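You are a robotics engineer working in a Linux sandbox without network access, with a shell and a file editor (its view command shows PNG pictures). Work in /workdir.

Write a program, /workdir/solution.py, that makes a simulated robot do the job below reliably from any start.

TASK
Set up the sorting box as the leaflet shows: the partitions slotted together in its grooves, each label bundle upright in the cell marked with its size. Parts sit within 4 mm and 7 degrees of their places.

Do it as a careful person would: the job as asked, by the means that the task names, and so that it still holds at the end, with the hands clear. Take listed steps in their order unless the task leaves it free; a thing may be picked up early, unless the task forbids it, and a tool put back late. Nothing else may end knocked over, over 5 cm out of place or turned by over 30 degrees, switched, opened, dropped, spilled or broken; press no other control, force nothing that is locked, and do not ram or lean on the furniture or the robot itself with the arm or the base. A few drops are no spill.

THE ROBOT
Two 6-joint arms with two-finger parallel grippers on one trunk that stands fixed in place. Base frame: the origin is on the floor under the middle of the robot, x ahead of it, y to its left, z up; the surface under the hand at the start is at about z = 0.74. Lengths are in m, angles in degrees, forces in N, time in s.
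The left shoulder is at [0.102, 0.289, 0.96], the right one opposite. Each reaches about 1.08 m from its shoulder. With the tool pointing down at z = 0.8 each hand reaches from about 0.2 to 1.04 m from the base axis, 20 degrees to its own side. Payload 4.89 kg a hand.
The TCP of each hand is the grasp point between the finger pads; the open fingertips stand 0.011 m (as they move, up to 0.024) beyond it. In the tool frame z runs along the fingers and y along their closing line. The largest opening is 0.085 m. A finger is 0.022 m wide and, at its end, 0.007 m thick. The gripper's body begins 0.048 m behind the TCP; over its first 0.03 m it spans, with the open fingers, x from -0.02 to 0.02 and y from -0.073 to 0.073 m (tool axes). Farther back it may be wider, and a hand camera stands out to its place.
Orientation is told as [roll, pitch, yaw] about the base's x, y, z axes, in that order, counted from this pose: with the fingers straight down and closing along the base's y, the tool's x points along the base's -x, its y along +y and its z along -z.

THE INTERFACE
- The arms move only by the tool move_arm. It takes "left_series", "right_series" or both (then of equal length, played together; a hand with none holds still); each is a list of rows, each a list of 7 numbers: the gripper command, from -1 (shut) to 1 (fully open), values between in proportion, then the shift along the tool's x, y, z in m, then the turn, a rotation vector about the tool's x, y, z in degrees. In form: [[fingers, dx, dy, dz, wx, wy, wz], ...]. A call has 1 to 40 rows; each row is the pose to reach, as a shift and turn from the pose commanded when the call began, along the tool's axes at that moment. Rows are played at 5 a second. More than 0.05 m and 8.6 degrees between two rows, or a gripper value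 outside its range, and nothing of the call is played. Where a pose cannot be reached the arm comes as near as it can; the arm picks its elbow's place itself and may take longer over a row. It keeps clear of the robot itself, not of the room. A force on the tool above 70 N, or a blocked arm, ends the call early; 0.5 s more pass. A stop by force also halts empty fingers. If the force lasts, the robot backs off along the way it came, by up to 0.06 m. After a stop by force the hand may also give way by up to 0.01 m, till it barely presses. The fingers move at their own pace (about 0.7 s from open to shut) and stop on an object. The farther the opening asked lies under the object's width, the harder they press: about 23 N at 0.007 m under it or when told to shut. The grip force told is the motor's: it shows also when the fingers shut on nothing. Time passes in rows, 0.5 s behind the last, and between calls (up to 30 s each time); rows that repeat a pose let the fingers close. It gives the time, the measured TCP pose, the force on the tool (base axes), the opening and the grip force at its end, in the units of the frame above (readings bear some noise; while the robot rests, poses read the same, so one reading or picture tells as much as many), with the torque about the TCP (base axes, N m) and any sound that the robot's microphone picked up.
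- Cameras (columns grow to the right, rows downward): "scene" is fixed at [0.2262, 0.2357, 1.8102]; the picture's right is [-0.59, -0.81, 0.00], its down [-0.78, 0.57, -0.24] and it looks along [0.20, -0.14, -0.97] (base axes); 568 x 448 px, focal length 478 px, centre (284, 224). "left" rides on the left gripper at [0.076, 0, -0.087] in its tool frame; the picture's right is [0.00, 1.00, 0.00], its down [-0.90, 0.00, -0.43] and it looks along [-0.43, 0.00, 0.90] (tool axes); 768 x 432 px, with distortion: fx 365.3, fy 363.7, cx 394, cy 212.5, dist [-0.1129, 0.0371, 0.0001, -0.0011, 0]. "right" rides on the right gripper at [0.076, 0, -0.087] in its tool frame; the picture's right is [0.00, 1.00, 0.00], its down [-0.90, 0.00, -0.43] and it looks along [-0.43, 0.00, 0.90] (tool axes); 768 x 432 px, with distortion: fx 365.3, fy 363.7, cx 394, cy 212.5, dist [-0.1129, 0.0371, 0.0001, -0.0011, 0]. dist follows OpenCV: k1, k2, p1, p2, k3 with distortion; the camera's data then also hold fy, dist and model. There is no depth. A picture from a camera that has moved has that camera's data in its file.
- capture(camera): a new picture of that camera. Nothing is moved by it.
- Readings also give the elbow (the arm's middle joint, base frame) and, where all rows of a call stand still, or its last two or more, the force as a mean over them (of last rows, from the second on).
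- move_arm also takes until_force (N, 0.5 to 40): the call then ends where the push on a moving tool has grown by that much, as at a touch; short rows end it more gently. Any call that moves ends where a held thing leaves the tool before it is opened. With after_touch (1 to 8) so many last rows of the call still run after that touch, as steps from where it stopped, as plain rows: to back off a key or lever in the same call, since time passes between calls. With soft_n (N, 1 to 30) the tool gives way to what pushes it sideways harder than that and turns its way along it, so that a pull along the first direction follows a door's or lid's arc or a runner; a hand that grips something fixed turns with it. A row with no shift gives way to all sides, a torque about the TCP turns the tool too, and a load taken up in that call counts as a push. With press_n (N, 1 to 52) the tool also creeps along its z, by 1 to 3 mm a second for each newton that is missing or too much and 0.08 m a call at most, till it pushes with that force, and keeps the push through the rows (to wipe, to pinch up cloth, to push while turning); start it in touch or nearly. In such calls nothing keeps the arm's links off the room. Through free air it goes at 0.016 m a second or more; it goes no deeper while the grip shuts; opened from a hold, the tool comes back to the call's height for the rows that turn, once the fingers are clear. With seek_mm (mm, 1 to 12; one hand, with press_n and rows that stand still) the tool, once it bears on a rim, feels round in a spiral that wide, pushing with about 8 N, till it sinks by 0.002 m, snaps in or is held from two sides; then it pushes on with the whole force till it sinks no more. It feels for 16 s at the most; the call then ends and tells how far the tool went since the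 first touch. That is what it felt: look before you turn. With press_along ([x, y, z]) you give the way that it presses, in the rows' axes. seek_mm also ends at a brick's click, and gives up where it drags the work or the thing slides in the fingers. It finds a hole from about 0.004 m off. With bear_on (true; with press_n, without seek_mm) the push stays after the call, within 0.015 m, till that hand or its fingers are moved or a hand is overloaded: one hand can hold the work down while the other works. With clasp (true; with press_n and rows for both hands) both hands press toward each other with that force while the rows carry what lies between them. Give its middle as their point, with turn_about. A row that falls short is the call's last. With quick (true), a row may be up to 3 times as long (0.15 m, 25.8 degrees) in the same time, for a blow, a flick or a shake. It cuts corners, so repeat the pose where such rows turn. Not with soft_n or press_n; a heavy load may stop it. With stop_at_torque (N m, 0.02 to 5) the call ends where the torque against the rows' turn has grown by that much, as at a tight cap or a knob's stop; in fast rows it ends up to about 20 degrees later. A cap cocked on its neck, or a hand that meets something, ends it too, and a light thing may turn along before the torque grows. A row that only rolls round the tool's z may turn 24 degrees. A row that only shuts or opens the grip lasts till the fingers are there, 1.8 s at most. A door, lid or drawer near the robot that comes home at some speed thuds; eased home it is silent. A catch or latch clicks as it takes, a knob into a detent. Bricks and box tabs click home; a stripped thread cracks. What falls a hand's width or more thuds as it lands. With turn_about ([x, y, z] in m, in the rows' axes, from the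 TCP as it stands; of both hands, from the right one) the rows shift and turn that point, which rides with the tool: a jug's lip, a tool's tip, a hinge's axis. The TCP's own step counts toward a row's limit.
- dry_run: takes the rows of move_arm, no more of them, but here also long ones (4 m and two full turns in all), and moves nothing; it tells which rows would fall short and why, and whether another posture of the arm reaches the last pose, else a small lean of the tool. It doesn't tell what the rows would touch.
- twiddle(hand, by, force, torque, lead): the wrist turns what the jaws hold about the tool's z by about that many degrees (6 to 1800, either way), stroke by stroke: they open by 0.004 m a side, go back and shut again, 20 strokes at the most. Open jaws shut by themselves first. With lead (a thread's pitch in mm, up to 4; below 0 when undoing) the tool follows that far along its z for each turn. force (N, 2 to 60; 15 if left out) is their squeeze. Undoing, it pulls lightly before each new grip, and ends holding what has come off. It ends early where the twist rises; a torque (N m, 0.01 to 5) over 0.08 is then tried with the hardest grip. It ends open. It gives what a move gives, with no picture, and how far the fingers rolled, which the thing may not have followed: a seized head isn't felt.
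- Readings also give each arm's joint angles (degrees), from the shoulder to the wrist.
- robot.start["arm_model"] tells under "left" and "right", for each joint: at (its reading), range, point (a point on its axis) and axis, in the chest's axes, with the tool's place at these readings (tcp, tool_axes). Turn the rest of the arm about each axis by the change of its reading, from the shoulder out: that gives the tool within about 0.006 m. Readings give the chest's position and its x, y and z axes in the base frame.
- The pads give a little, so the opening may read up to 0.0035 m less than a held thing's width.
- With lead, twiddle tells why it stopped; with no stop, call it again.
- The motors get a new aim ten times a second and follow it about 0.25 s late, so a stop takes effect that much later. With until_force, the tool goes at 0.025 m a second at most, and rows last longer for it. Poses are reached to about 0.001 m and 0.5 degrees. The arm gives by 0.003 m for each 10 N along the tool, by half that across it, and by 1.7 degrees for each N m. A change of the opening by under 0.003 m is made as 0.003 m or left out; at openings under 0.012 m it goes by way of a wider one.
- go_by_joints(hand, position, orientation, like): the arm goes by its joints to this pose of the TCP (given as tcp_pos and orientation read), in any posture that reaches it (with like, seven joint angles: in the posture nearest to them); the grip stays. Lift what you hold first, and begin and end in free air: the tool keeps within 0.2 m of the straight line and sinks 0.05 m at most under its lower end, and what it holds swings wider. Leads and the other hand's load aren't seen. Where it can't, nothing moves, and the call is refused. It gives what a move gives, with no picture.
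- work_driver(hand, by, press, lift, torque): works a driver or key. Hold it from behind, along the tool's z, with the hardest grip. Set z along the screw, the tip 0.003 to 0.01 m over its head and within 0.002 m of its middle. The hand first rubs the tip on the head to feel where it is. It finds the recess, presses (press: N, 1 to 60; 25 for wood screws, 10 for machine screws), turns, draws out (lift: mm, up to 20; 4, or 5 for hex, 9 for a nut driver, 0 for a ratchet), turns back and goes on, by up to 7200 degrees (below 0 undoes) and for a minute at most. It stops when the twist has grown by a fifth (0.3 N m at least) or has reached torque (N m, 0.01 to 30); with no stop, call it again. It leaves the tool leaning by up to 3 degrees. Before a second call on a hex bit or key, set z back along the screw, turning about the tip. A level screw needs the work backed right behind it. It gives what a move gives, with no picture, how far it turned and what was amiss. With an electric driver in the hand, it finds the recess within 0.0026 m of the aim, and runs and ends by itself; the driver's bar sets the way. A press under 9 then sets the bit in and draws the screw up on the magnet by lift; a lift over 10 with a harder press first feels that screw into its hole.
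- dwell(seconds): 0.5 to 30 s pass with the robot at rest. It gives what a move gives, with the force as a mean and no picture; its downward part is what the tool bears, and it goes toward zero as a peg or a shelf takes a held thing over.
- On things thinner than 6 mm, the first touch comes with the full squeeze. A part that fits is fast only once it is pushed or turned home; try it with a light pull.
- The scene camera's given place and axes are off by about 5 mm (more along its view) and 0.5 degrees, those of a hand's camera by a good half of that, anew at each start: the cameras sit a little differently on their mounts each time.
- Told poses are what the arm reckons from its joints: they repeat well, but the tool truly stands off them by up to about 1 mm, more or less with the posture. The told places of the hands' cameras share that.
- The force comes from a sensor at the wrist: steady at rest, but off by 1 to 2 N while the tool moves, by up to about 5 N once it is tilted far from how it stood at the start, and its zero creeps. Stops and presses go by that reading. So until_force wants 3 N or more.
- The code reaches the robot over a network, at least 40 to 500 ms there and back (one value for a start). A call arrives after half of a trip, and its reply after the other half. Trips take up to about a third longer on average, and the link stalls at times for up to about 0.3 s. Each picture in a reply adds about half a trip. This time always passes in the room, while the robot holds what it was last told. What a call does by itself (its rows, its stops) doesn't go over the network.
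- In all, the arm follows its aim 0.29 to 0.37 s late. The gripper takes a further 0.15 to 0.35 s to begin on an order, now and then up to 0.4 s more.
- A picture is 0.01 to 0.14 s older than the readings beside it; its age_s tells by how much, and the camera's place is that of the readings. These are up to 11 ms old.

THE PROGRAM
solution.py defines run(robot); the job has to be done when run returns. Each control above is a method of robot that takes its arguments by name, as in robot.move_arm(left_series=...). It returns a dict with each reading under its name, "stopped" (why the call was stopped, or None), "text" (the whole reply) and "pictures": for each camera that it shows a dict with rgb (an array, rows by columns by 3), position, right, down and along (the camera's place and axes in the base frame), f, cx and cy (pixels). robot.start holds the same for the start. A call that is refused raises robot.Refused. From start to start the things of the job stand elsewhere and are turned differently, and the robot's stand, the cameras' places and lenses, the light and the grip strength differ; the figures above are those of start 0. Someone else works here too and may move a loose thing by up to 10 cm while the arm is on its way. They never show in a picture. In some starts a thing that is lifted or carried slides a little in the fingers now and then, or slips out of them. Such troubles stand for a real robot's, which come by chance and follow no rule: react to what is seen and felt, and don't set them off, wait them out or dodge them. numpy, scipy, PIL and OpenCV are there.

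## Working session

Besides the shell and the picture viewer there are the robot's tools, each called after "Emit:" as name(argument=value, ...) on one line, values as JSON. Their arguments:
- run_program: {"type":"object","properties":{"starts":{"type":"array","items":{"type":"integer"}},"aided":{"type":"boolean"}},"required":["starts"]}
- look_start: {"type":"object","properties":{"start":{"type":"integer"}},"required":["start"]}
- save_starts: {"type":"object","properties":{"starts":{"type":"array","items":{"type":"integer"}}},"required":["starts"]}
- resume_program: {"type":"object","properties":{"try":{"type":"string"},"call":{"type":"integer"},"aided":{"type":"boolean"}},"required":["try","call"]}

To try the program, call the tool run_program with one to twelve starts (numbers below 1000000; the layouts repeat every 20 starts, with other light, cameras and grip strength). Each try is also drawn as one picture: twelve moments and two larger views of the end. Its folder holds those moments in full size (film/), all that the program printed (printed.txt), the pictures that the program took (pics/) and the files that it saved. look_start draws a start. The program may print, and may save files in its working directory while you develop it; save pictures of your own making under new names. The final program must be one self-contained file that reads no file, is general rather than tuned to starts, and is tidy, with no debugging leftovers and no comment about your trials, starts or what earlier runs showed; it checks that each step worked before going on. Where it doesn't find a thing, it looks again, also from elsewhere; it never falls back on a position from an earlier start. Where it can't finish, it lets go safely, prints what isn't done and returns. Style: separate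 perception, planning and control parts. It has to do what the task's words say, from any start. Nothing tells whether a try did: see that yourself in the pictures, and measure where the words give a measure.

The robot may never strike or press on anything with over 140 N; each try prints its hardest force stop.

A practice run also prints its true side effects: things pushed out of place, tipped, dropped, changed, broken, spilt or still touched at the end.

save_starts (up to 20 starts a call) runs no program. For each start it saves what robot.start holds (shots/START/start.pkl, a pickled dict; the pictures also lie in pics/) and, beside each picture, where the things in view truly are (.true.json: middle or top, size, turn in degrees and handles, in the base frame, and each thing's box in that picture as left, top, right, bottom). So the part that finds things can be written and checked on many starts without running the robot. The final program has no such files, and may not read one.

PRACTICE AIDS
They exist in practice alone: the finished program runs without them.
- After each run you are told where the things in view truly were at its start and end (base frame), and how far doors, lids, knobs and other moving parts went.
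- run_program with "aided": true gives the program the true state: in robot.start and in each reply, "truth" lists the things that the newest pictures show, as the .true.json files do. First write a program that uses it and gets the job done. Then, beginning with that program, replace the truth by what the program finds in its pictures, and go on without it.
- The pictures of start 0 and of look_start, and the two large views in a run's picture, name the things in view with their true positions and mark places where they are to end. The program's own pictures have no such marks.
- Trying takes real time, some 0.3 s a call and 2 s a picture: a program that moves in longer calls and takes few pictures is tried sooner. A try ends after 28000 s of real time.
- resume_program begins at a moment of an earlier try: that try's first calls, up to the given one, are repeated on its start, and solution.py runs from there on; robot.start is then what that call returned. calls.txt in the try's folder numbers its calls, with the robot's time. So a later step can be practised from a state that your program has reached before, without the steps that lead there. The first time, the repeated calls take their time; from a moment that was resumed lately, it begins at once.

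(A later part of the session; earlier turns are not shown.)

```bash
cd /workdir; ls; cat dev/build.sh; wc -l src/*
```

```text
dev
pics
runs
shots
solution.py
src
start0
tmp
#!/bin/bash
# build.sh [final | "python dict of sabotage settings"]
cd /workdir; cat src/[0-9]*.py > solution.py
if [ "$1" != final ]; then cat dev/debug.py >> solution.py; [ -n "$1" ] && echo "_SAB.update($1)" >> solution.py; fi
python -c "import ast;ast.parse(open('solution.py').read())"
  160 src/10_geometry.py
  218 src/20_models.py
  222 src/30_view.py
  213 src/35_search.py
  187 src/38_scene.py
  327 src/40_plan.py
  139 src/50_control.py
  151 src/55_lookout.py
  259 src/60_job.py
 1876 total
```

```bash
cd /workdir; cat src/00* src/10_geometry.py src/20_models.py 2>/dev/null
```

```text
"""Sets up the label sorting box: partitions into the grooves, label bundles into their cells.

Parts of this file: geometry, models of the things, perception, planning, control, the job.
Poses are 4 x 4 matrices, lengths are in metres and angles in degrees unless said otherwise.
"""
import collections
import contextlib
import functools
import itertools

import cv2
import numpy as np
from scipy.spatial.transform import Rotation

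MM = 1e-3
X, Y, Z = np.eye(3)
TOOL_DOWN = np.diag([-1.0, 1.0, -1.0])


# ======================================================================================
# Geometry
# ======================================================================================

def turn(axis, degrees):
    return Rotation.from_rotvec(np.multiply(axis, degrees), degrees=True).as_matrix()


def pose(position=(0, 0, 0), rotation=np.eye(3)):
    result = np.eye(4)
    result[:3, :3], result[:3, 3] = rotation, position
    return result


def inverse(p):
    return pose(-p[:3, :3].T @ p[:3, 3], p[:3, :3].T)


def apply(p, points):
    return np.asarray(points) @ p[:3, :3].T + p[:3, 3]


def shifted(p, shift):
    """The pose moved along the base axes."""
    return pose(p[:3, 3] + shift, p[:3, :3])


def raised(p, height):
    return shifted(p, Z * height)


def backed(tool, distance):
    """The tool pose drawn back along the fingers."""
    return tool @ pose(-Z * distance)


def half_turned(p):
    return p @ pose(rotation=turn(Z, 180))


def to_twist(p):
    """Shift and rotation vector (radians) of a pose."""
    return np.r_[p[:3, 3], Rotation.from_matrix(p[:3, :3]).as_rotvec()]


def from_twist(twist):
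    return pose(twist[:3], Rotation.from_rotvec(twist[3:]).as_matrix())


def gap(a, b):
    """Distance and angle between two poses."""
    twist = to_twist(inverse(a) @ b)
    return np.linalg.norm(twist[:3]), np.degrees(np.linalg.norm(twist[3:]))


def unit(vectors):
    return vectors / (np.linalg.norm(vectors, axis=-1, keepdims=True) + 1e-12)


def angle_between(a, b):
    return np.degrees(np.arccos(np.clip(unit(a) @ unit(b), -1, 1)))


def heading(vector):
    return np.degrees(np.arctan2(vector[1], vector[0]))


def wrapped(degrees):
    return (degrees + 180) % 360 - 180


def tool_rotation(yaw, pitch=0):
    return turn(Z, yaw) @ turn(Y, pitch) @ TOOL_DOWN


def lean_and_yaw(tool):
    """A tool pose's lean from straight down, as a rotation vector, and its yaw before leaning."""
    lean = unit(np.cross(-Z, tool[:3, 2])) * angle_between(-Z, tool[:3, 2])
    return lean, heading(turn(lean, 1).T @ -tool[:3, 0])


def spread(millimetres, degrees):
    """Standard deviations of a twist."""
    return np.r_[np.broadcast_to(millimetres, 3) * MM, np.radians(np.broadcast_to(degrees, 3))]


def square(centre, half):
    """An area as its low and its high x and y."""
    return np.array([np.subtract(centre[:2], half), np.add(centre[:2], half)])


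def grid(area, step):
    """Places (x, y) all over an area, in rows and columns."""
    return np.stack(np.meshgrid(*(np.arange(low, high, step) for low, high in zip(*area)), indexing="ij"), -1)


def block(xs, ys, zs):
    """A cuboid as its low and its high corner, from its spans in millimetres."""
    return np.sort(np.array([xs, ys, zs], float).T, axis=0) * MM


def corners(cuboid):
    return np.array(list(itertools.product(*cuboid.T)))


def first_hit(frame, blocks, eye, targets, grow=0.0):
    """How far along the way from the eye to each target a block is met (1 is the target)."""
    local = inverse(frame)
    start = apply(local, eye)
    way = apply(local, targets) - start
    way[np.abs(way) < 1e-9] = 1e-9
    nearest = np.full(way.shape[:-1], np.inf)
    for low, high in blocks:
        a, b = (low - grow - start) / way, (high + grow - start) / way
        enter, leave = np.minimum(a, b).max(-1), np.maximum(a, b).min(-1)
        nearest = np.where((enter < leave) & (enter > 0), np.minimum(nearest, enter), nearest)
    return nearest


def distance_to(frame, blocks, points):
    """Signed distance of each point from the nearest block."""
    local = apply(inverse(frame), points)
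    nearest = np.full(local.shape[:-1], np.inf)
    for low, high in blocks:
        outside = np.maximum(low - local, local - high)
        signed = np.linalg.norm(np.maximum(outside, 0), axis=-1) + np.minimum(outside.max(-1), 0)
        nearest = np.minimum(nearest, signed)
    return nearest


def skin(blocks, step):
    """Points on the faces of the blocks, at most a step apart."""
    points = []
    for low, high in blocks:
        counts = np.ceil((high - low) / step).astype(int) + 1
        index = np.indices(counts).reshape(3, -1).T
        on_face = ((index == 0) | (index == counts - 1)).any(1)
        points.append(low + (high - low) * index[on_face] / (counts - 1))
    return np.vstack(points)


# ======================================================================================
# Models of the things (given in millimetres)
# ======================================================================================

SIZES = {"S": "yellow", "M": "green", "L": "blue", "XL": "red", "XXL": "orange", "XXXL": "white"}
CELLS = dict(zip(SIZES, [(x, y) for y in (18, -18) for x in (-48, 0, 48)]))
# Ranges of hue (degrees), saturation and brightness under white light.
COLOUR_RANGES = {
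    "yellow": ((41, 53), (0.48, 1), (30, 999)), "green": ((124, 142), (0.34, 1), (22, 999)),
    "blue": ((207, 227), (0.42, 1), (25, 999)), "red": ((-7, 12), (0.42, 1), (25, 999)),
    "orange": ((22, 32), (0.64, 1), (35, 999)), "white": ((-999, 999), (0, 0.15), (80, 999)),
    "black": ((-999, 999), (0, 0.16), (0, 62)), "wood": ((19, 38), (0.27, 0.62), (45, 999)),
    "pale wood": ((35, 46), (0.17, 0.48), (55, 999)), "dark wood": ((13, 24), (0.24, 0.7), (22, 135)),
    "mat": ((151, 169), (0.2, 0.42), (20, 999)), "table": ((-999, 999), (0, 0.17), (68, 999))}
COLOURS = list(COLOUR_RANGES)
# Width and strokes of the printed letters, for a height of 1.
LETTERS = {
    "S": (0.97, [[(0.77, 0.75), (0.67, 0.89), (0.48, 0.93), (0.28, 0.89), (0.19, 0.74), (0.29, 0.6),
                  (0.68, 0.45), (0.81, 0.29), (0.71, 0.12), (0.48, 0.07), (0.25, 0.11), (0.14, 0.26)]]),
    "M": (1.21, [[(0.19, 0.05), (0.2, 0.92), (0.3, 0.92), (0.6, 0.08), (0.91, 0.92), (1.01, 0.92), (1.02, 0.05)]]),
    "L": (0.89, [[(0.2, 0.95), (0.2, 0.08), (0.78, 0.08)]]),
    "X": (0.97, [[(0.14, 0.05), (0.8, 0.95)], [(0.17, 0.95), (0.83, 0.05)]])}
FLOOR, RIM = 12 * MM, 46 * MM
CROSS_GROOVES = (-24 * MM, 24 * MM)
BUNDLE_HALF = np.array([21, 15, 24]) * MM
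PLATE, PLATE_HEIGHT, TAB_HEIGHT = 3 * MM, 34 * MM, 9 * MM
TABLE_HEIGHT, BOARD_THICKNESS, RAIL_HEIGHT = 0.74, 9 * MM, 8 * MM


class Shape:
    """What a thing is made of: solid blocks, visible edges and coloured patches.

    rests are the rotations in which it can lie on a level surface; with only one, it never tips.
    """

    def __init__(self, blocks, lines, patches, rests, prints=()):
        self.blocks, self.lines, self.patches, self.rests, self.prints = blocks, lines, patches, rests, prints
        self.play = spread(5, (10, 10, 8)) if len(rests) > 1 else spread((5, 5, 0.5), (0.1, 0.1, 8))
        self.corners = np.vstack([corners(b) for b in blocks])
        self.middle = (self.corners.min(0) + self.corners.max(0)) / 2
        self.skin = skin(blocks, 5 * MM)
        points, tangents = [], []
        for a, b in np.array(lines, float) * MM:
            count = max(1, int(np.linalg.norm(b - a) / (2.5 * MM)) - 1)
            points += [a + (b - a) * (k + 1) / (count + 1) for k in range(count)]
            tangents += [unit(b - a)] * count
        self.edge_points, self.edge_tangents = np.array(points), np.array(tangents)
        self.spots = np.vstack([spots for spots, _, _ in patches])
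        self.spot_normals = np.vstack([[normal] * len(spots) for spots, normal, _ in patches])
        self.spot_colours = np.hstack([[COLOURS.index(colour)] * len(spots)
                                       for spots, _, colour in patches])
        self.main_colours = np.flatnonzero(np.bincount(self.spot_colours) > len(self.spots) / 4)


def patch(xs, ys, zs, normal, colour):
    return np.array(list(itertools.product(xs, ys, zs)), float) * MM, normal, colour


def lettering(text, height, middle, right, up):
    """Text printed on a face: points on the face, its normal, and the ink there with a mean of 0."""
    starts = np.cumsum([0] + [LETTERS[letter][0] for letter in text])
    scale = min(height, 25 / starts[-1])
    strokes = [(np.add(stroke, (start - starts[-1] / 2, -0.5)) * scale + (14, 8)) * 8
               for letter, start in zip(text, starts) for stroke in LETTERS[letter][1]]
    canvas = cv2.polylines(np.zeros((129, 225), np.float32), [np.int32(s + 0.5) for s in strokes], False, 1,
                           int(1.6 * scale))
    ink = cv2.GaussianBlur(canvas, (0, 0), 5)[::4, 8:-8:4]
    rows, columns = np.indices(ink.shape).reshape(2, -1, 1) / 2
    points = (middle + (columns - 13) * right + (rows - 8) * up) * MM
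    return points, np.cross(right, up), unit((ink - ink.mean()).ravel())


def loop(points):
    return list(zip(points, points[1:] + points[:1]))


def rectangle(x, y, half_x, half_y, z):
    return loop([(x + a * half_x, y + b * half_y, z) for a, b in ((1, 1), (-1, 1), (-1, -1), (1, -1))])


def box_shape():
    """Origin in the middle of the underside, x along the rows from S to L."""
    blocks = [block((-79.5, 79.5), (-43.5, 43.5), (0, 12))]
    lines = rectangle(0, 0, 79.5, 43.5, 46) + rectangle(0, 0, 79.5, 43.5, 0)
    patches = []
    for s in (-1, 1):
        blocks += [block((-79.5, 79.5), (s * 34.5, s * 43.5), (0, 46)),
                   block((s * 70.5, s * 79.5), (-43.5, 43.5), (0, 46))]
        lines += [((s * 79.5, y, 0), (s * 79.5, y, 46)) for y in (-43.5, 43.5)]
        lines += [((x - 20, s * 34.5, 46), (x + 20, s * 34.5, 46)) for x in (-48, 0, 48)]
        lines += [((s * 70.5, y - 14, 46), (s * 70.5, y + 14, 46)) for y in (-18, 18)]
        patches += [patch(np.linspace(-76, 76, 14), [s * 40], [46], Z, "wood"),
                    patch([s * 76], np.linspace(-28, 28, 6), [46], Z, "wood")]
    for size, (x, y) in CELLS.items():
        lines += rectangle(x, y, 19, 13, 12.3)
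        patches += [patch([x - 15, x - 5, x + 5, x + 15], [y - 10, y + 10], [12.3], Z, SIZES[size])]
    return Shape(blocks, lines, patches, [turn(Z, 0)])


def bundle_shape(size, colour):
    """Origin in the middle, z towards the lettered top, x across the coloured band."""
    lines, patches = [], []
    for x in (-21, -15.1, 15.1, 21):
        y, z = (14.7, 23.7) if abs(x) == 21 else (15, 24)
        lines += loop([(x, y, z), (x, -y, z), (x, -y, -z), (x, y, -z)])
    for a, b in itertools.product((-1, 1), repeat=2):
        lines += [((-15, a * 15, b * 24), (15, a * 15, b * 24))]
    for s in (-1, 1):
        patches += [patch([-12, 0, 12], [-12, 12], [s * 24], s * Z, colour),
                    patch([-13, 13], [-7, 7], [s * 24], s * Z, colour),
                    patch([-18, 18], [-12, -4, 4, 12], [s * 24], s * Z, "black"),
                    patch([-12, 0, 12], [s * 15], [-21.5, -9, 9, 22], s * Y, colour),
                    patch([-18, 18], [s * 15], [-21, -10, 0, 10, 21], s * Y, "black"),
                    patch([s * 21], [-12, 0, 12], [-21, -7, 7, 21], s * X, "black")]
    rests = [turn(X, 0), turn(X, 90), turn(Y, 90)]
    prints = [lettering(size, 13, Z * 24, X, Y)]
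    prints += [lettering(size, 10.7, s * Y * 15 + Z * 15, -s * X, Z) for s in (-1, 1)]
    return Shape([block((-21, 21), (-15, 15), (-24, 24))], lines, patches, rests, prints)


def partition_shape(half_outline, blocks, colour, patches):
    """Origin in the middle of the lower edge, x along it, z up; the outline is mirrored in x."""
    outline = half_outline + [(-x, z) for x, z in reversed(half_outline)]
    lines, sides = [], []
    for s in (-1, 1):
        lines += [line for line in loop([(x, s * 1.5, z) for x, z in outline])
                  if np.linalg.norm(np.subtract(*line)) > 6]
        sides += [patch(xs, [s * 1.5], zs, s * Y, colour) for xs, zs in patches]
    tops = [patch(xs, [0], [max(zs) + 2], Z, colour) for xs, zs in patches]
    return Shape(blocks, lines, sides + tops, [turn(X, 0), turn(X, 90), turn(X, -90)])


def holder_shape(half):
    """The two rails between which a partition stands at first."""
    blocks = [block((-half, half), (s * 2, s * 9), (0, 8)) for s in (-1, 1)]
    lines = rectangle(0, 0, half, 9, 8) + rectangle(0, 0, half, 9, 0)
    tops = patch(np.linspace(3 - half, half - 3, 8), [-5.5, 5.5], [8], Z, "wood")
    return Shape(blocks, lines, [tops], [turn(Z, 0)])


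def racked_shape(plate, holder):
    """A partition together with its holder."""
    showing = [(spots[spots[:, 2] > RAIL_HEIGHT], *rest) for spots, *rest in plate.patches]
    return Shape(plate.blocks + holder.blocks, plate.lines + holder.lines, showing + holder.patches,
                 holder.rests)


BOX = box_shape()
BUNDLES = {size: bundle_shape(size, colour) for size, colour in SIZES.items()}
LONG = partition_shape(
    [(20, 34), (22, 32), (22, 17), (26, 17), (26, 32), (28, 34), (70.5, 34), (73, 31.5), (73, 2),
     (71, 0)],
    [block((-73, 73), (-1.5, 1.5), (0, 34))], "pale wood",
    [([-70, -58, -45, -32, -16, -5, 5, 16, 32, 45, 58, 70], [3, 13, 23, 32])])
CROSS = partition_shape(
    [(11, 43), (14, 34), (34.5, 34), (37, 31.5), (37, 2), (35, 0), (4, 0), (2, 2), (2, 17)],
    [block((-37, 37), (-1.5, 1.5), (0, 34)), block((-12.5, 12.5), (-1.5, 1.5), (34, 43))],
    "dark wood", [([-34, -26, -18, 18, 26, 34], [3, 13, 23, 32]), ([-8, 8], [13, 27, 41])])
HOLDERS = {LONG: holder_shape(60), CROSS: holder_shape(30.5)}
RACKED = {plate: racked_shape(plate, holder) for plate, holder in HOLDERS.items()}

FULL_OPENING = 85 * MM
CAMERA_IN_TOOL = np.array([76, 0, -87]) * MM


def fingertip(opening):
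    """How far the fingertips stand beyond the TCP; they swing forward as they close."""
    return np.sqrt(0.0575 ** 2 - (0.037 - (FULL_OPENING - opening) / 2) ** 2) - 0.033


def gripper_blocks(opening):
    """The hand in its tool frame: pads first, then links, palm, wrist and camera."""
    inner, tip = opening / 2 / MM, fingertip(opening) / MM
    blocks = [block((-11, 11), (s * inner, s * (inner + 7)), (tip - 38, tip)) for s in (-1, 1)]
    for s in (-1, 1):
        blocks += [block((-8, 8), (s * (inner + 7), s * (inner + 13)), (tip - 38, tip - 6)),
                   block((-19, 19), (s * inner, s * (inner + 16)), (tip - 48, tip - 37)),
                   block((-14, 14), (s * inner, s * (inner + 32)), (tip - 58, tip - 43)),
                   block((-19, 19), (s * 0.6 * inner, s * (52 + inner / 2)), (-92, tip - 56))]
    return blocks + [block((-20, 20), (-42, 42), (-103, -48)), block((-56, -30), (-18, 18), (-122, -85)),
                     block((-38, 38), (-38, 38), (-190, -103)), block((64, 98), (-16, 16), (-117, -84))]


class Thing:
    """A shape at a place. A part also has a seat: its pose in the finished box, in the box's axes.

    The pose is None while it is not known. While a hand holds the part, it is where it was taken.
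    """

    def __init__(self, name, shape, place=None, seat=None):
        self.name, self.shape, self.pose, self.seat = name, shape, place, seat
        self.held = False

    @property
    def is_bundle(self):
        return self.shape in BUNDLES.values()

    @property
    def middle(self):
        return apply(self.pose, self.shape.middle)

    @property
    def solid(self):
        return self.pose, self.shape.blocks

    def at(self, place):
        return Thing(self.name, self.shape, place, self.seat)


def parts_in_order():
    """The parts in the order of the leaflet."""
    parts = [Thing("long partition", LONG, seat=pose(Z * FLOOR))]
    parts += [Thing(f"{name} cross partition", CROSS, seat=pose((x, 0, FLOOR), turn(Z, 90)))
              for name, x in zip(("left", "right"), CROSS_GROOVES)]
    return parts + [Thing(f"bundle {size}", BUNDLES[size], seat=pose((x * MM, y * MM, FLOOR + BUNDLE_HALF[2])))
                    for size, (x, y) in CELLS.items()]
```

```bash
cd /workdir; cat src/30_view.py src/35_search.py
```

```text
# ======================================================================================
# Perception
# ======================================================================================

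PERFECT, SURE, FAIR, LIKELY, POSSIBLE = 0.95, 0.8, 0.7, 0.6, 0.45    # qualities of a fit
FIRM, ARM_SLACK, MOUNT_SLACK = spread(1e-4, 1e-5), spread(0.25, 0.03), spread(3, 0.3)


class Camera:
    """A hand camera: how it truly sits on its mount and how it tints the picture."""

    def __init__(self):
        self.fix = np.eye(4)
        self.gains = None


def white_balance(image):
    """Gains that make the table and the leaflet grey, at a standard brightness."""
    pixels = image[::4, ::4].reshape(-1, 3)
    gains = np.ones(3, np.float32)
    for tint in (0.35, 0.2, 0.12):
        balanced = pixels * gains
        grey = (balanced.min(1) > (1 - tint) * balanced.max(1)) & (pixels.max(1) < 250)
        grey &= pixels.mean(1) > 0.55 * np.percentile(pixels.mean(1), 95)
        if grey.sum() > 200:
            level = np.median(pixels[grey], axis=0)
            gains = level.mean() / level * np.clip(165 / level.mean(), 0.7, 1.5) ** 0.5
    return gains.astype(np.float32)


def colour_evidence(image):
    """For each pixel and colour, from 100 (surely that colour) to -100 (surely not)."""
    hue, saturation, value = cv2.split(cv2.cvtColor(image, cv2.COLOR_RGB2HSV))
    hue = (hue + 60) % 360 - 60
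    brightness = np.log(value + 1)
    layers = []
    for hues, saturations, values in COLOUR_RANGES.values():
        noise = 2 / (value + 1)
        excess = np.maximum.reduce([
            np.maximum(hues[0] - hue, hue - hues[1]) / (4 + 60 * noise),
            (np.maximum(saturations[0] - saturation, saturation - saturations[1]) - noise) / 0.06,
            np.maximum(np.log(values[0] + 1) - brightness, brightness - np.log(values[1] + 1)) / 0.2])
        layers.append((100 - 100 * np.clip(excess, 0, 2)).astype(np.int8))
    return np.stack(layers, -1)


class View:
    """One picture with its place; hands are the grippers that may hide things in it."""

    def __init__(self, picture, camera, hands):
        axes = np.column_stack([picture["right"], picture["down"], picture["along"]])
        self.told = pose(picture["position"], Rotation.from_matrix(axes).as_matrix())
        self.camera, self.hands = camera, hands
        self.pose = self.told @ camera.fix
        self.focal = np.array([picture["f"], picture.get("fy", picture["f"])], np.float32)
        self.centre = np.array([picture["cx"], picture["cy"]], np.float32)
        self.distortion = [float(k) for k in picture.get("dist", np.zeros(5))]
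        self.height, self.width = picture["rgb"].shape[:2]
        self.image = cv2.GaussianBlur(picture["rgb"].astype(np.float32), (0, 0), 0.8)
        if camera.gains is None:
            camera.gains = white_balance(self.image)

    def evidence(self):
        return colour_evidence(self.image * self.camera.gains)

    def rays(self):
        """The lines of sight through every fourth pixel, at depth 1 in the camera's axes."""
        pixels = grid([(1.5, 1.5), (self.width, self.height)], 4).transpose(1, 0, 2)
        flat = cv2.undistortPoints(((pixels - self.centre) / self.focal).reshape(-1, 1, 2), np.eye(3),
                                   np.array(self.distortion)).reshape(pixels.shape)
        return np.dstack([flat, np.ones(pixels.shape[:2])])

    def depth_map(self, solids):
        """Depth of some solids at every fourth pixel."""
        targets = apply(self.pose, self.rays)
        depth = np.full(targets.shape[:2], np.inf)
        for solid in solids:
            depth = np.minimum(depth, first_hit(*solid, self.eye, targets, 0.5 * MM))
        return depth

    @property
    def eye(self):
        return self.pose[:3, 3]

    def pixels(self, local):
        """Pixels of points given in the camera's axes; far outside for what it cannot see."""
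        k1, k2, p1, p2, k3 = self.distortion
        depth = np.maximum(local[..., 2], 1e-3)
        x, y = local[..., 0] / depth, local[..., 1] / depth
        r2 = np.minimum(x * x + y * y, 3)
        radial = 1 + r2 * (k1 + r2 * (k2 + r2 * k3))
        bent = np.stack([x * radial + 2 * p1 * x * y + p2 * (r2 + 2 * x * x),
                         y * radial + 2 * p2 * x * y + p1 * (r2 + 2 * y * y)], -1)
        return np.where((r2 < 3)[..., None], bent * self.focal + self.centre, -1000)

    def project(self, points):
        return self.pixels(apply(inverse(self.pose), points))

    def contains(self, pixels, margin=3):
        return ((pixels[..., 0] >= margin) & (pixels[..., 0] < self.width - 1 - margin)
                & (pixels[..., 1] >= margin) & (pixels[..., 1] < self.height - 1 - margin))

    def colours_at(self, pixels):
        table = pixels.reshape(len(pixels), -1, 2).astype(np.float32)
        values = cv2.remap(self.image, table, None, cv2.INTER_CUBIC, borderMode=cv2.BORDER_REPLICATE)
        return values.reshape(pixels.shape[:-1] + (3,))

    def sees(self, thing, points, others):
        """Which of the thing's points lie in the picture with nothing in front of them."""
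        seen = self.contains(self.project(points))
        seen &= first_hit(*thing.solid, self.eye, points, -0.45 * MM) > 1
        length = np.linalg.norm(points - self.eye, axis=1)
        for solid in self.hands + [other.solid for other in others]:
            seen &= (1 - first_hit(*solid, self.eye, points, 1 * MM)) * length < 2 * MM
        return seen


def edge_pixels(view, points, tangents):
    """Where edges are expected in the picture, with the directions along and across them."""
    pixels = view.project(points)
    along = unit(view.project(points + tangents * MM) - pixels)
    return pixels, along, along[:, ::-1] * (1, -1)


def find_edges(view, points, tangents, reach):
    """Looks across each expected edge for the true one. Gives its pixel, normal and contrast."""
    pixels, along, across = edge_pixels(view, points, tangents)
    steps = np.arange(-reach - 1, reach + 1.1, 0.5)
    probes = (pixels[:, None, None] + steps[:, None, None] * across[:, None, None]
              + np.array([-1.5, 0, 1.5])[:, None] * along[:, None, None])
    profile = view.colours_at(probes).mean(2)
    slope, steps = np.linalg.norm(profile[:, 2:] - profile[:, :-2], axis=-1), steps[1:-1]
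    inner = slope[:, 1:-1]
    peaks = (inner >= slope[:, :-2]) & (inner > slope[:, 2:])
    merit = peaks * np.sqrt(inner) * np.exp(-0.5 * (steps[1:-1] / reach) ** 2)
    rows, best = np.arange(len(points)), merit.argmax(1)
    a, b, c = (slope[rows, best + k] for k in range(3))
    offset = steps[best + 1] + 0.25 * np.clip((a - c) / (a - 2 * b + c - 1e-9), -1, 1)
    return pixels + offset[:, None] * across, across, b * peaks[rows, best]


def visible_edges(view, thing, others):
    points = apply(thing.pose, thing.shape.edge_points)
    seen = view.sees(thing, points, [other for other in others if other is not thing])
    return seen, points[seen], thing.shape.edge_tangents[seen] @ thing.pose[:3, :3].T


def align(view, thing, others):
    """Turns a view that may be many pixels off, so that a thing's edges fall on strong ones."""
    pixels, _, across = edge_pixels(view, *visible_edges(view, thing, others)[1:])
    if len(pixels):
        shifts = np.array(list(itertools.product(np.arange(-24, 25, 1.5), repeat=2)))
        moved = pixels + shifts[:, None]
        contrast = np.linalg.norm(view.colours_at(moved + across) - view.colours_at(moved - across), axis=-1)
        x, y = shifts[np.minimum(contrast, 25).mean(1).argmax()] / view.focal
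        view.pose = view.pose @ from_twist(np.array([0, 0, 0, y, -x, 0]))


def refine(views, priors, others=(), reaches=(4, 3, 2, 2), slack=FIRM, mount_slack=FIRM):
    """Moves things until their edges lie on those in the pictures.

    priors maps each thing to the spread by which it may leave its pose, in its own axes. With
    slack each view may give a little as well, and with mount_slack the camera on its mount.
    """
    things, camera = list(priors), views[0].camera
    spreads = np.hstack([*priors.values(), *[slack] * len(views), mount_slack])
    state = np.zeros((len(spreads) // 6, 6))
    starts, mount = [thing.pose for thing in things], camera.fix
    offsets = [inverse(view.told @ view.camera.fix) @ view.pose if slack is FIRM else np.eye(4)
               for view in views]

    def settle():
        for thing, start, twist in zip(things, starts, state):
            thing.pose = start @ from_twist(twist)
        camera.fix = mount @ from_twist(state[-1])
        for view, offset, twist in zip(views, offsets, state[len(things):]):
            view.pose = view.told @ view.camera.fix @ offset @ from_twist(twist)

    for reach in reaches:
        matches = []
        for (i, thing), (j, view) in itertools.product(enumerate(things), enumerate(views)):
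            seen, points, tangents = visible_edges(view, thing, [*things, *others])
            if len(points):
                matches.append((i, j, thing.shape.edge_points[seen],
                                *find_edges(view, points, tangents, reach)))
        for _ in range(3):
            settle()
            normal, pull = np.diag(spreads ** -2.0), -state.ravel() / spreads ** 2
            for i, j, local, found, across, contrast in matches:
                view, points = views[j], apply(things[i].pose, local)
                error = ((view.project(points) - found) * across).sum(1)
                slope = np.stack([((view.project(points + d * 1e-5) - found) * across).sum(1) - error
                                  for d in (X, Y, Z)], 1) / 1e-5
                jacobian = np.zeros((len(points), len(state), 6))
                for k, frame, sign in ((i, things[i].pose, 1), (len(things) + j, view.pose, -1),
                                       (-1, view.pose, -1)):
                    direction = slope @ frame[:3, :3]
                    lever = apply(inverse(frame), points)
                    jacobian[:, k] = sign * np.hstack([direction, np.cross(lever, direction)])
                jacobian = jacobian.reshape(len(points), -1)
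                scale = max(0.25 * reach, np.median(np.abs(error)))
                weight = np.clip((contrast - 1.5) / 8, 0, 1) / (1 + (error / scale) ** 2)
                normal += jacobian.T @ (jacobian * weight[:, None])
                pull -= jacobian.T @ (error * weight)
            scaled = np.linalg.solve(normal * np.outer(spreads, spreads), pull * spreads)
            state += (scaled * spreads).reshape(-1, 6)
        settle()


def edge_support(views, thing, others=()):
    """The share of the thing's visible edge points that the pictures bear out, and their number."""
    hits = []
    for view in views:
        _, points, tangents = visible_edges(view, thing, others)
        if len(points):
            found, _, contrast = find_edges(view, points, tangents, 2)
            hits += list((np.linalg.norm(found - view.project(points), axis=1) < 1.2) & (contrast > 2.5))
    return (np.mean(hits) if hits else 0.0), len(hits)


class Matcher:
    """Rates poses of a shape by how well its colours match some pictures, or over how large an area."""

    def __init__(self, views, shape, others, by_area=False):
        self.views, self.shape, self.others = views, shape, others
        self.rate = self.coverage if by_area else self.match
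        self.depths = [view.depth_map(view.hands + [other.solid for other in others]) for view in views]
        for view, depth in zip(views, self.depths):    # a twin's colours tell nothing
            twins = view.depth_map([other.solid for other in others if other.shape is shape])
            depth[np.isfinite(twins) & (twins <= depth)] = 0
        self.random = np.random.default_rng(0)

    @staticmethod
    def look_up(view, depth, local):
        """Columns and rows of points, and whether nothing known stands in front of them."""
        pixels = view.pixels(local)
        inside = view.contains(pixels, 1)
        columns, rows = np.moveaxis(np.where(inside[..., None], pixels + 0.5, 0).astype(int), -1, 0)
        return columns, rows, inside & (depth[rows // 4, columns // 4] > local[..., 2] - 3 * MM)

    def tally(self, poses):
        """For each pose the evidence for its colours, and the areas of it that are seen and hidden."""
        if len(poses) > 2000:
            return np.hstack([self.tally(poses[k:k + 2000]) for k in range(0, len(poses), 2000)])
        spots, normals = self.shape.spots.astype(np.float32), self.shape.spot_normals.astype(np.float32)
        sums = np.zeros((3, len(poses)))
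        for view, depth in zip(self.views, self.depths):
            relative = (inverse(view.pose) @ poses).astype(np.float32)
            turned = relative[:, :3, :3].transpose(0, 2, 1)
            local = spots @ turned + relative[:, None, :3, 3]
            facing = np.maximum(-((normals @ turned) * unit(local)).sum(-1) - 0.1, 0)
            columns, rows, seen = self.look_up(view, depth, local)
            evidence = view.evidence[rows, columns, self.shape.spot_colours] / np.float32(100)
            sums += [(facing * share).sum(1) for share in (seen * evidence, seen, ~seen)]
        return sums

    def match(self, poses):
        """From 1 for a full match to -1; what cannot be seen draws the rating towards 0."""
        evidence, seen, hidden = self.tally(poses)
        return evidence / (seen + 0.15 * hidden + 1e-6)

    def coverage(self, poses):
        """How much of the pictures each pose accounts for."""
        evidence, seen, _ = self.tally(poses)
        return evidence - 0.3 * seen

    def likely(self, places, radius, anywhere):
        """Which places have the shape's main colours close by in most pictures that show them.

        Unless anywhere is set, colours do not count where a known thing lies in the picture.
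        """
        votes, counts = np.zeros(len(places)), np.zeros(len(places))
        for view, depth in zip(self.views, self.depths):
            local = apply(inverse(view.pose), places)
            columns, rows, seen = self.look_up(view, depth, local)
            free = (np.isinf(depth) | anywhere).repeat(4, 0).repeat(4, 1)[:view.height, :view.width]
            close = seen.copy()
            for colour in self.shape.main_colours:
                mask = cv2.medianBlur(((view.evidence[..., colour] > 30) & free).astype(np.uint8), 3)
                distance = cv2.distanceTransform(1 - mask, cv2.DIST_L2, 3)
                close &= distance[rows, columns] * local[:, 2] / view.focal[0] < radius
            votes += close
            counts += seen
        return (votes >= 0.6 * counts) & (votes >= min(2, len(self.views)))

    def climb(self, poses, spreads, rounds=10, keep=3):
        """Improves poses by random steps that shrink, and drops the weaker ones on the way."""
        centre = pose(self.shape.middle)
        for scale in np.geomspace(1, 0.15, rounds):
            twists = self.random.normal(size=(len(poses), 40, 6)) * spreads * scale
            twists *= self.random.random(twists.shape) < 0.6
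            twists[:, 0] = 0
            steps = np.tile(np.eye(4), (len(poses) * 40, 1, 1))
            steps[:, :3, :3] = Rotation.from_rotvec(twists[..., 3:].reshape(-1, 3)).as_matrix()
            steps[:, :3, 3] = twists[..., :3].reshape(-1, 3)
            trials = poses[:, None] @ centre @ steps.reshape(-1, 40, 4, 4) @ inverse(centre)
            ratings = self.rate(trials.reshape(-1, 4, 4)).reshape(-1, 40)
            order = np.argsort(-ratings.max(1))[:max(keep, int(len(poses) * 0.75))]
            poses = trials[order, ratings.argmax(1)[order]]
        return poses[:keep]

    def collides(self, thing):
        """Whether a part in this pose would share its room with a known thing."""
        points = apply(thing.pose, thing.shape.skin)
        return any(distance_to(*other.solid, points).min() < -4 * MM
                   or other.shape is thing.shape and np.linalg.norm(other.middle - thing.middle) < 8 * MM
                   for other in self.others)

    def quality(self, thing):
        """Joins the match of colours and the support of edges; about 1 for a right pose."""
        if thing.shape is not BOX and self.collides(thing):
            return 0.0
        support, count = edge_support(self.views, thing, self.others)
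        colours = self.match(thing.pose[None])[0]
        return (0.5 * colours + 0.7 * support - 0.1) * min(1, count / 40)

    def best(self, thing, poses, spreads):
        """Fits each pose to the edges. Gives the best one as a thing, and its quality."""
        fits = []
        for trial in map(thing.at, poses):
            refine(self.views, {trial: spreads}, self.others)
            fits.append((trial, self.quality(trial)))
        return max(fits, key=lambda fit: fit[1])

    def best_of_many(self, thing, poses, starts, keep):
        """Like best, for rough guesses by the thousand: only the good and distinct ones go on."""
        if not len(poses):
            return None, 0.0
        ranked, chosen = poses[np.argsort(-self.rate(poses))[:60 * starts]], []
        while len(ranked) and len(chosen) < starts:
            chosen.append(ranked[0])
            near = np.linalg.norm(ranked[:, :3, 3] - ranked[0, :3, 3], axis=1) < 0.015
            alike = np.abs(np.einsum("kij,ij->kj", ranked[:, :3, :3], ranked[0, :3, :3])).min(1) > 0.94
            ranked = ranked[~(near & alike)]
        poses = self.climb(np.array(chosen), self.shape.play, keep=keep)
        if self.shape in RACKED:    # a plate looks much the same upside down
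            middle = pose(Z * PLATE_HEIGHT / 2)
            poses = [*poses, *(poses @ middle @ pose(rotation=turn(X, 180)) @ inverse(middle))]
        return self.best(thing, poses, self.shape.play)

    def polish(self, thing, quality):
        """Gets a fit off neighbouring edges, by fitting anew from poses all round it."""
        steps = [from_twist(size * step) for size in (0.6, -0.6, 1.5, -1.5) for step in np.diag(self.shape.play)]
        for _ in range(3 if quality > POSSIBLE else 0):
            found = self.best(thing, thing.pose @ np.array(steps), self.shape.play)
            if found[1] < quality + 0.02:
                break
            thing, quality = found
        return thing, quality


def settled_poses(shape, rotations, places, ground):
    """The shape in each rotation, lowered over each place (x, y) until it meets the ground."""
    outline = np.vstack([shape.corners, shape.skin[::len(shape.skin) // 40]]) - shape.middle
    poses = np.tile(np.eye(4), (len(rotations), len(places), 1, 1))
    for batch, rotation in zip(poses, rotations):
        points = outline @ rotation.T
        heights = (ground(places[:, None] + points[:, :2]) - points[:, 2]).max(-1)
        batch[:, :3, :3] = rotation
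        batch[:, :3, 3] = np.c_[places, np.broadcast_to(heights, len(places))] - rotation @ shape.middle
    return poses.reshape(-1, 4, 4)


def search(views, thing, others, area, level):
    """Looks all over an area for a thing that rests on a level. Gives it and its quality."""
    matcher, shape = Matcher(views, thing.shape, others), thing.shape
    places = grid(area, 10 * MM if shape is BOX else 7 * MM).reshape(-1, 2)
    radius = max(0.025, np.ptp(shape.corners[:, 1]) * 0.6)
    places = places[matcher.likely(np.c_[places, np.full(len(places), level + 0.02)], radius, False)]
    places = places[matcher.random.permutation(len(places))[:900]]
    yaws = range(0, 360 if shape is BOX else 180, 15 if thing.is_bundle else 10)
    rotations = [turn(Z, yaw) @ rest for rest in shape.rests for yaw in yaws]
    return matcher.best_of_many(thing, settled_poses(shape, rotations, places, lambda _: level), 24, 5)


def search_fallen(views, thing, others, area, level):
    """Looks for a thing that may lie in any way on or among the others. Gives it and its quality."""
    matcher, shape = Matcher(views, thing.shape, others, by_area=True), thing.shape
    cells = grid(np.add(area, [[-0.08], [0.08]]), 2 * MM)
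    floor, sky = np.dstack([cells, np.full(cells.shape[:2], level)]), np.r_[np.mean(area, 0), level + 10]
    hits = np.min([np.minimum(first_hit(*other.solid, sky, floor), 1) for other in others], axis=0)
    relief = cv2.erode(level + 10 * (1 - hits), np.ones((3, 3)))

    def ground(points):
        return relief[tuple(np.moveaxis((points - cells[0, 0]) / (2 * MM) + 0.5, -1, 0).astype(int))]

    rotations = [*Rotation.random(500, random_state=0).as_matrix(),
                 *(turn(Z, yaw) @ rest for rest in shape.rests for yaw in range(0, 180, 10))]
    poses = settled_poses(shape, rotations, grid(area, 7 * MM).reshape(-1, 2), ground)
    likely = matcher.likely(poses[:, :3, :3] @ shape.middle + poses[:, :3, 3], 0.012, True)
    return matcher.polish(*matcher.best_of_many(thing, poses[likely], 60, 12))


def search_swung(views, load, others, pivot):
    """Looks for a held part that has swung, mostly about the pivot's y. Gives it and its quality."""
    matcher = Matcher(views, load.shape, others, by_area=True)
    twists = matcher.random.normal(size=(4000, 6)) * spread(4, (10, 35, 10))
    poses = pivot @ np.array([from_twist(twist) for twist in twists]) @ inverse(pivot) @ load.pose
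    return matcher.polish(*matcher.best_of_many(load, poses, 30, 8))


def follow(views, thing, others, spreads):
    """Finds a thing again close to its pose. Gives it and its quality."""
    matcher = Matcher(views, thing.shape, others)
    found = matcher.best(thing, [thing.pose], spreads)
    if found[1] < SURE:
        poses = matcher.climb(np.tile(thing.pose, (6, 1, 1)), spreads)
        other = matcher.best(thing, poses, spreads)
        if other[1] > found[1] + 0.1:
            return other
    return found


def legibility(views, thing, others):
    """Evidence that the thing's prints are where its pose puts them; below 0 if they are not."""
    evidence = 0.0
    for view, (points, normal, ink) in itertools.product(views, thing.shape.prints):
        points = apply(thing.pose, points)
        sight = view.eye - points.mean(0)
        facing = unit(sight) @ thing.pose[:3, :3] @ normal
        if facing > 0.25 and view.sees(thing, points[::37], others).mean() > 0.85:
            darkness = -np.log(view.colours_at(view.project(points)).max(-1).clip(1))
            likeness = darkness @ ink / np.sqrt(len(ink) * (darkness.var() + 0.03 ** 2))
            evidence += (likeness - 0.3) * facing ** 2 / (sight @ sight)
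    return evidence


def right_way_round(views, bundle, others):
    """Of the bundle's four poses with the same outline, the one that its prints bear out."""
    poses = [bundle.pose @ pose(rotation=turn(axis, 180)) for axis in (0 * Z, Z, X, Y)]
    return max(poses, key=lambda p: legibility(views, bundle.at(p), others) + 0.1 * p[2, 2])
```

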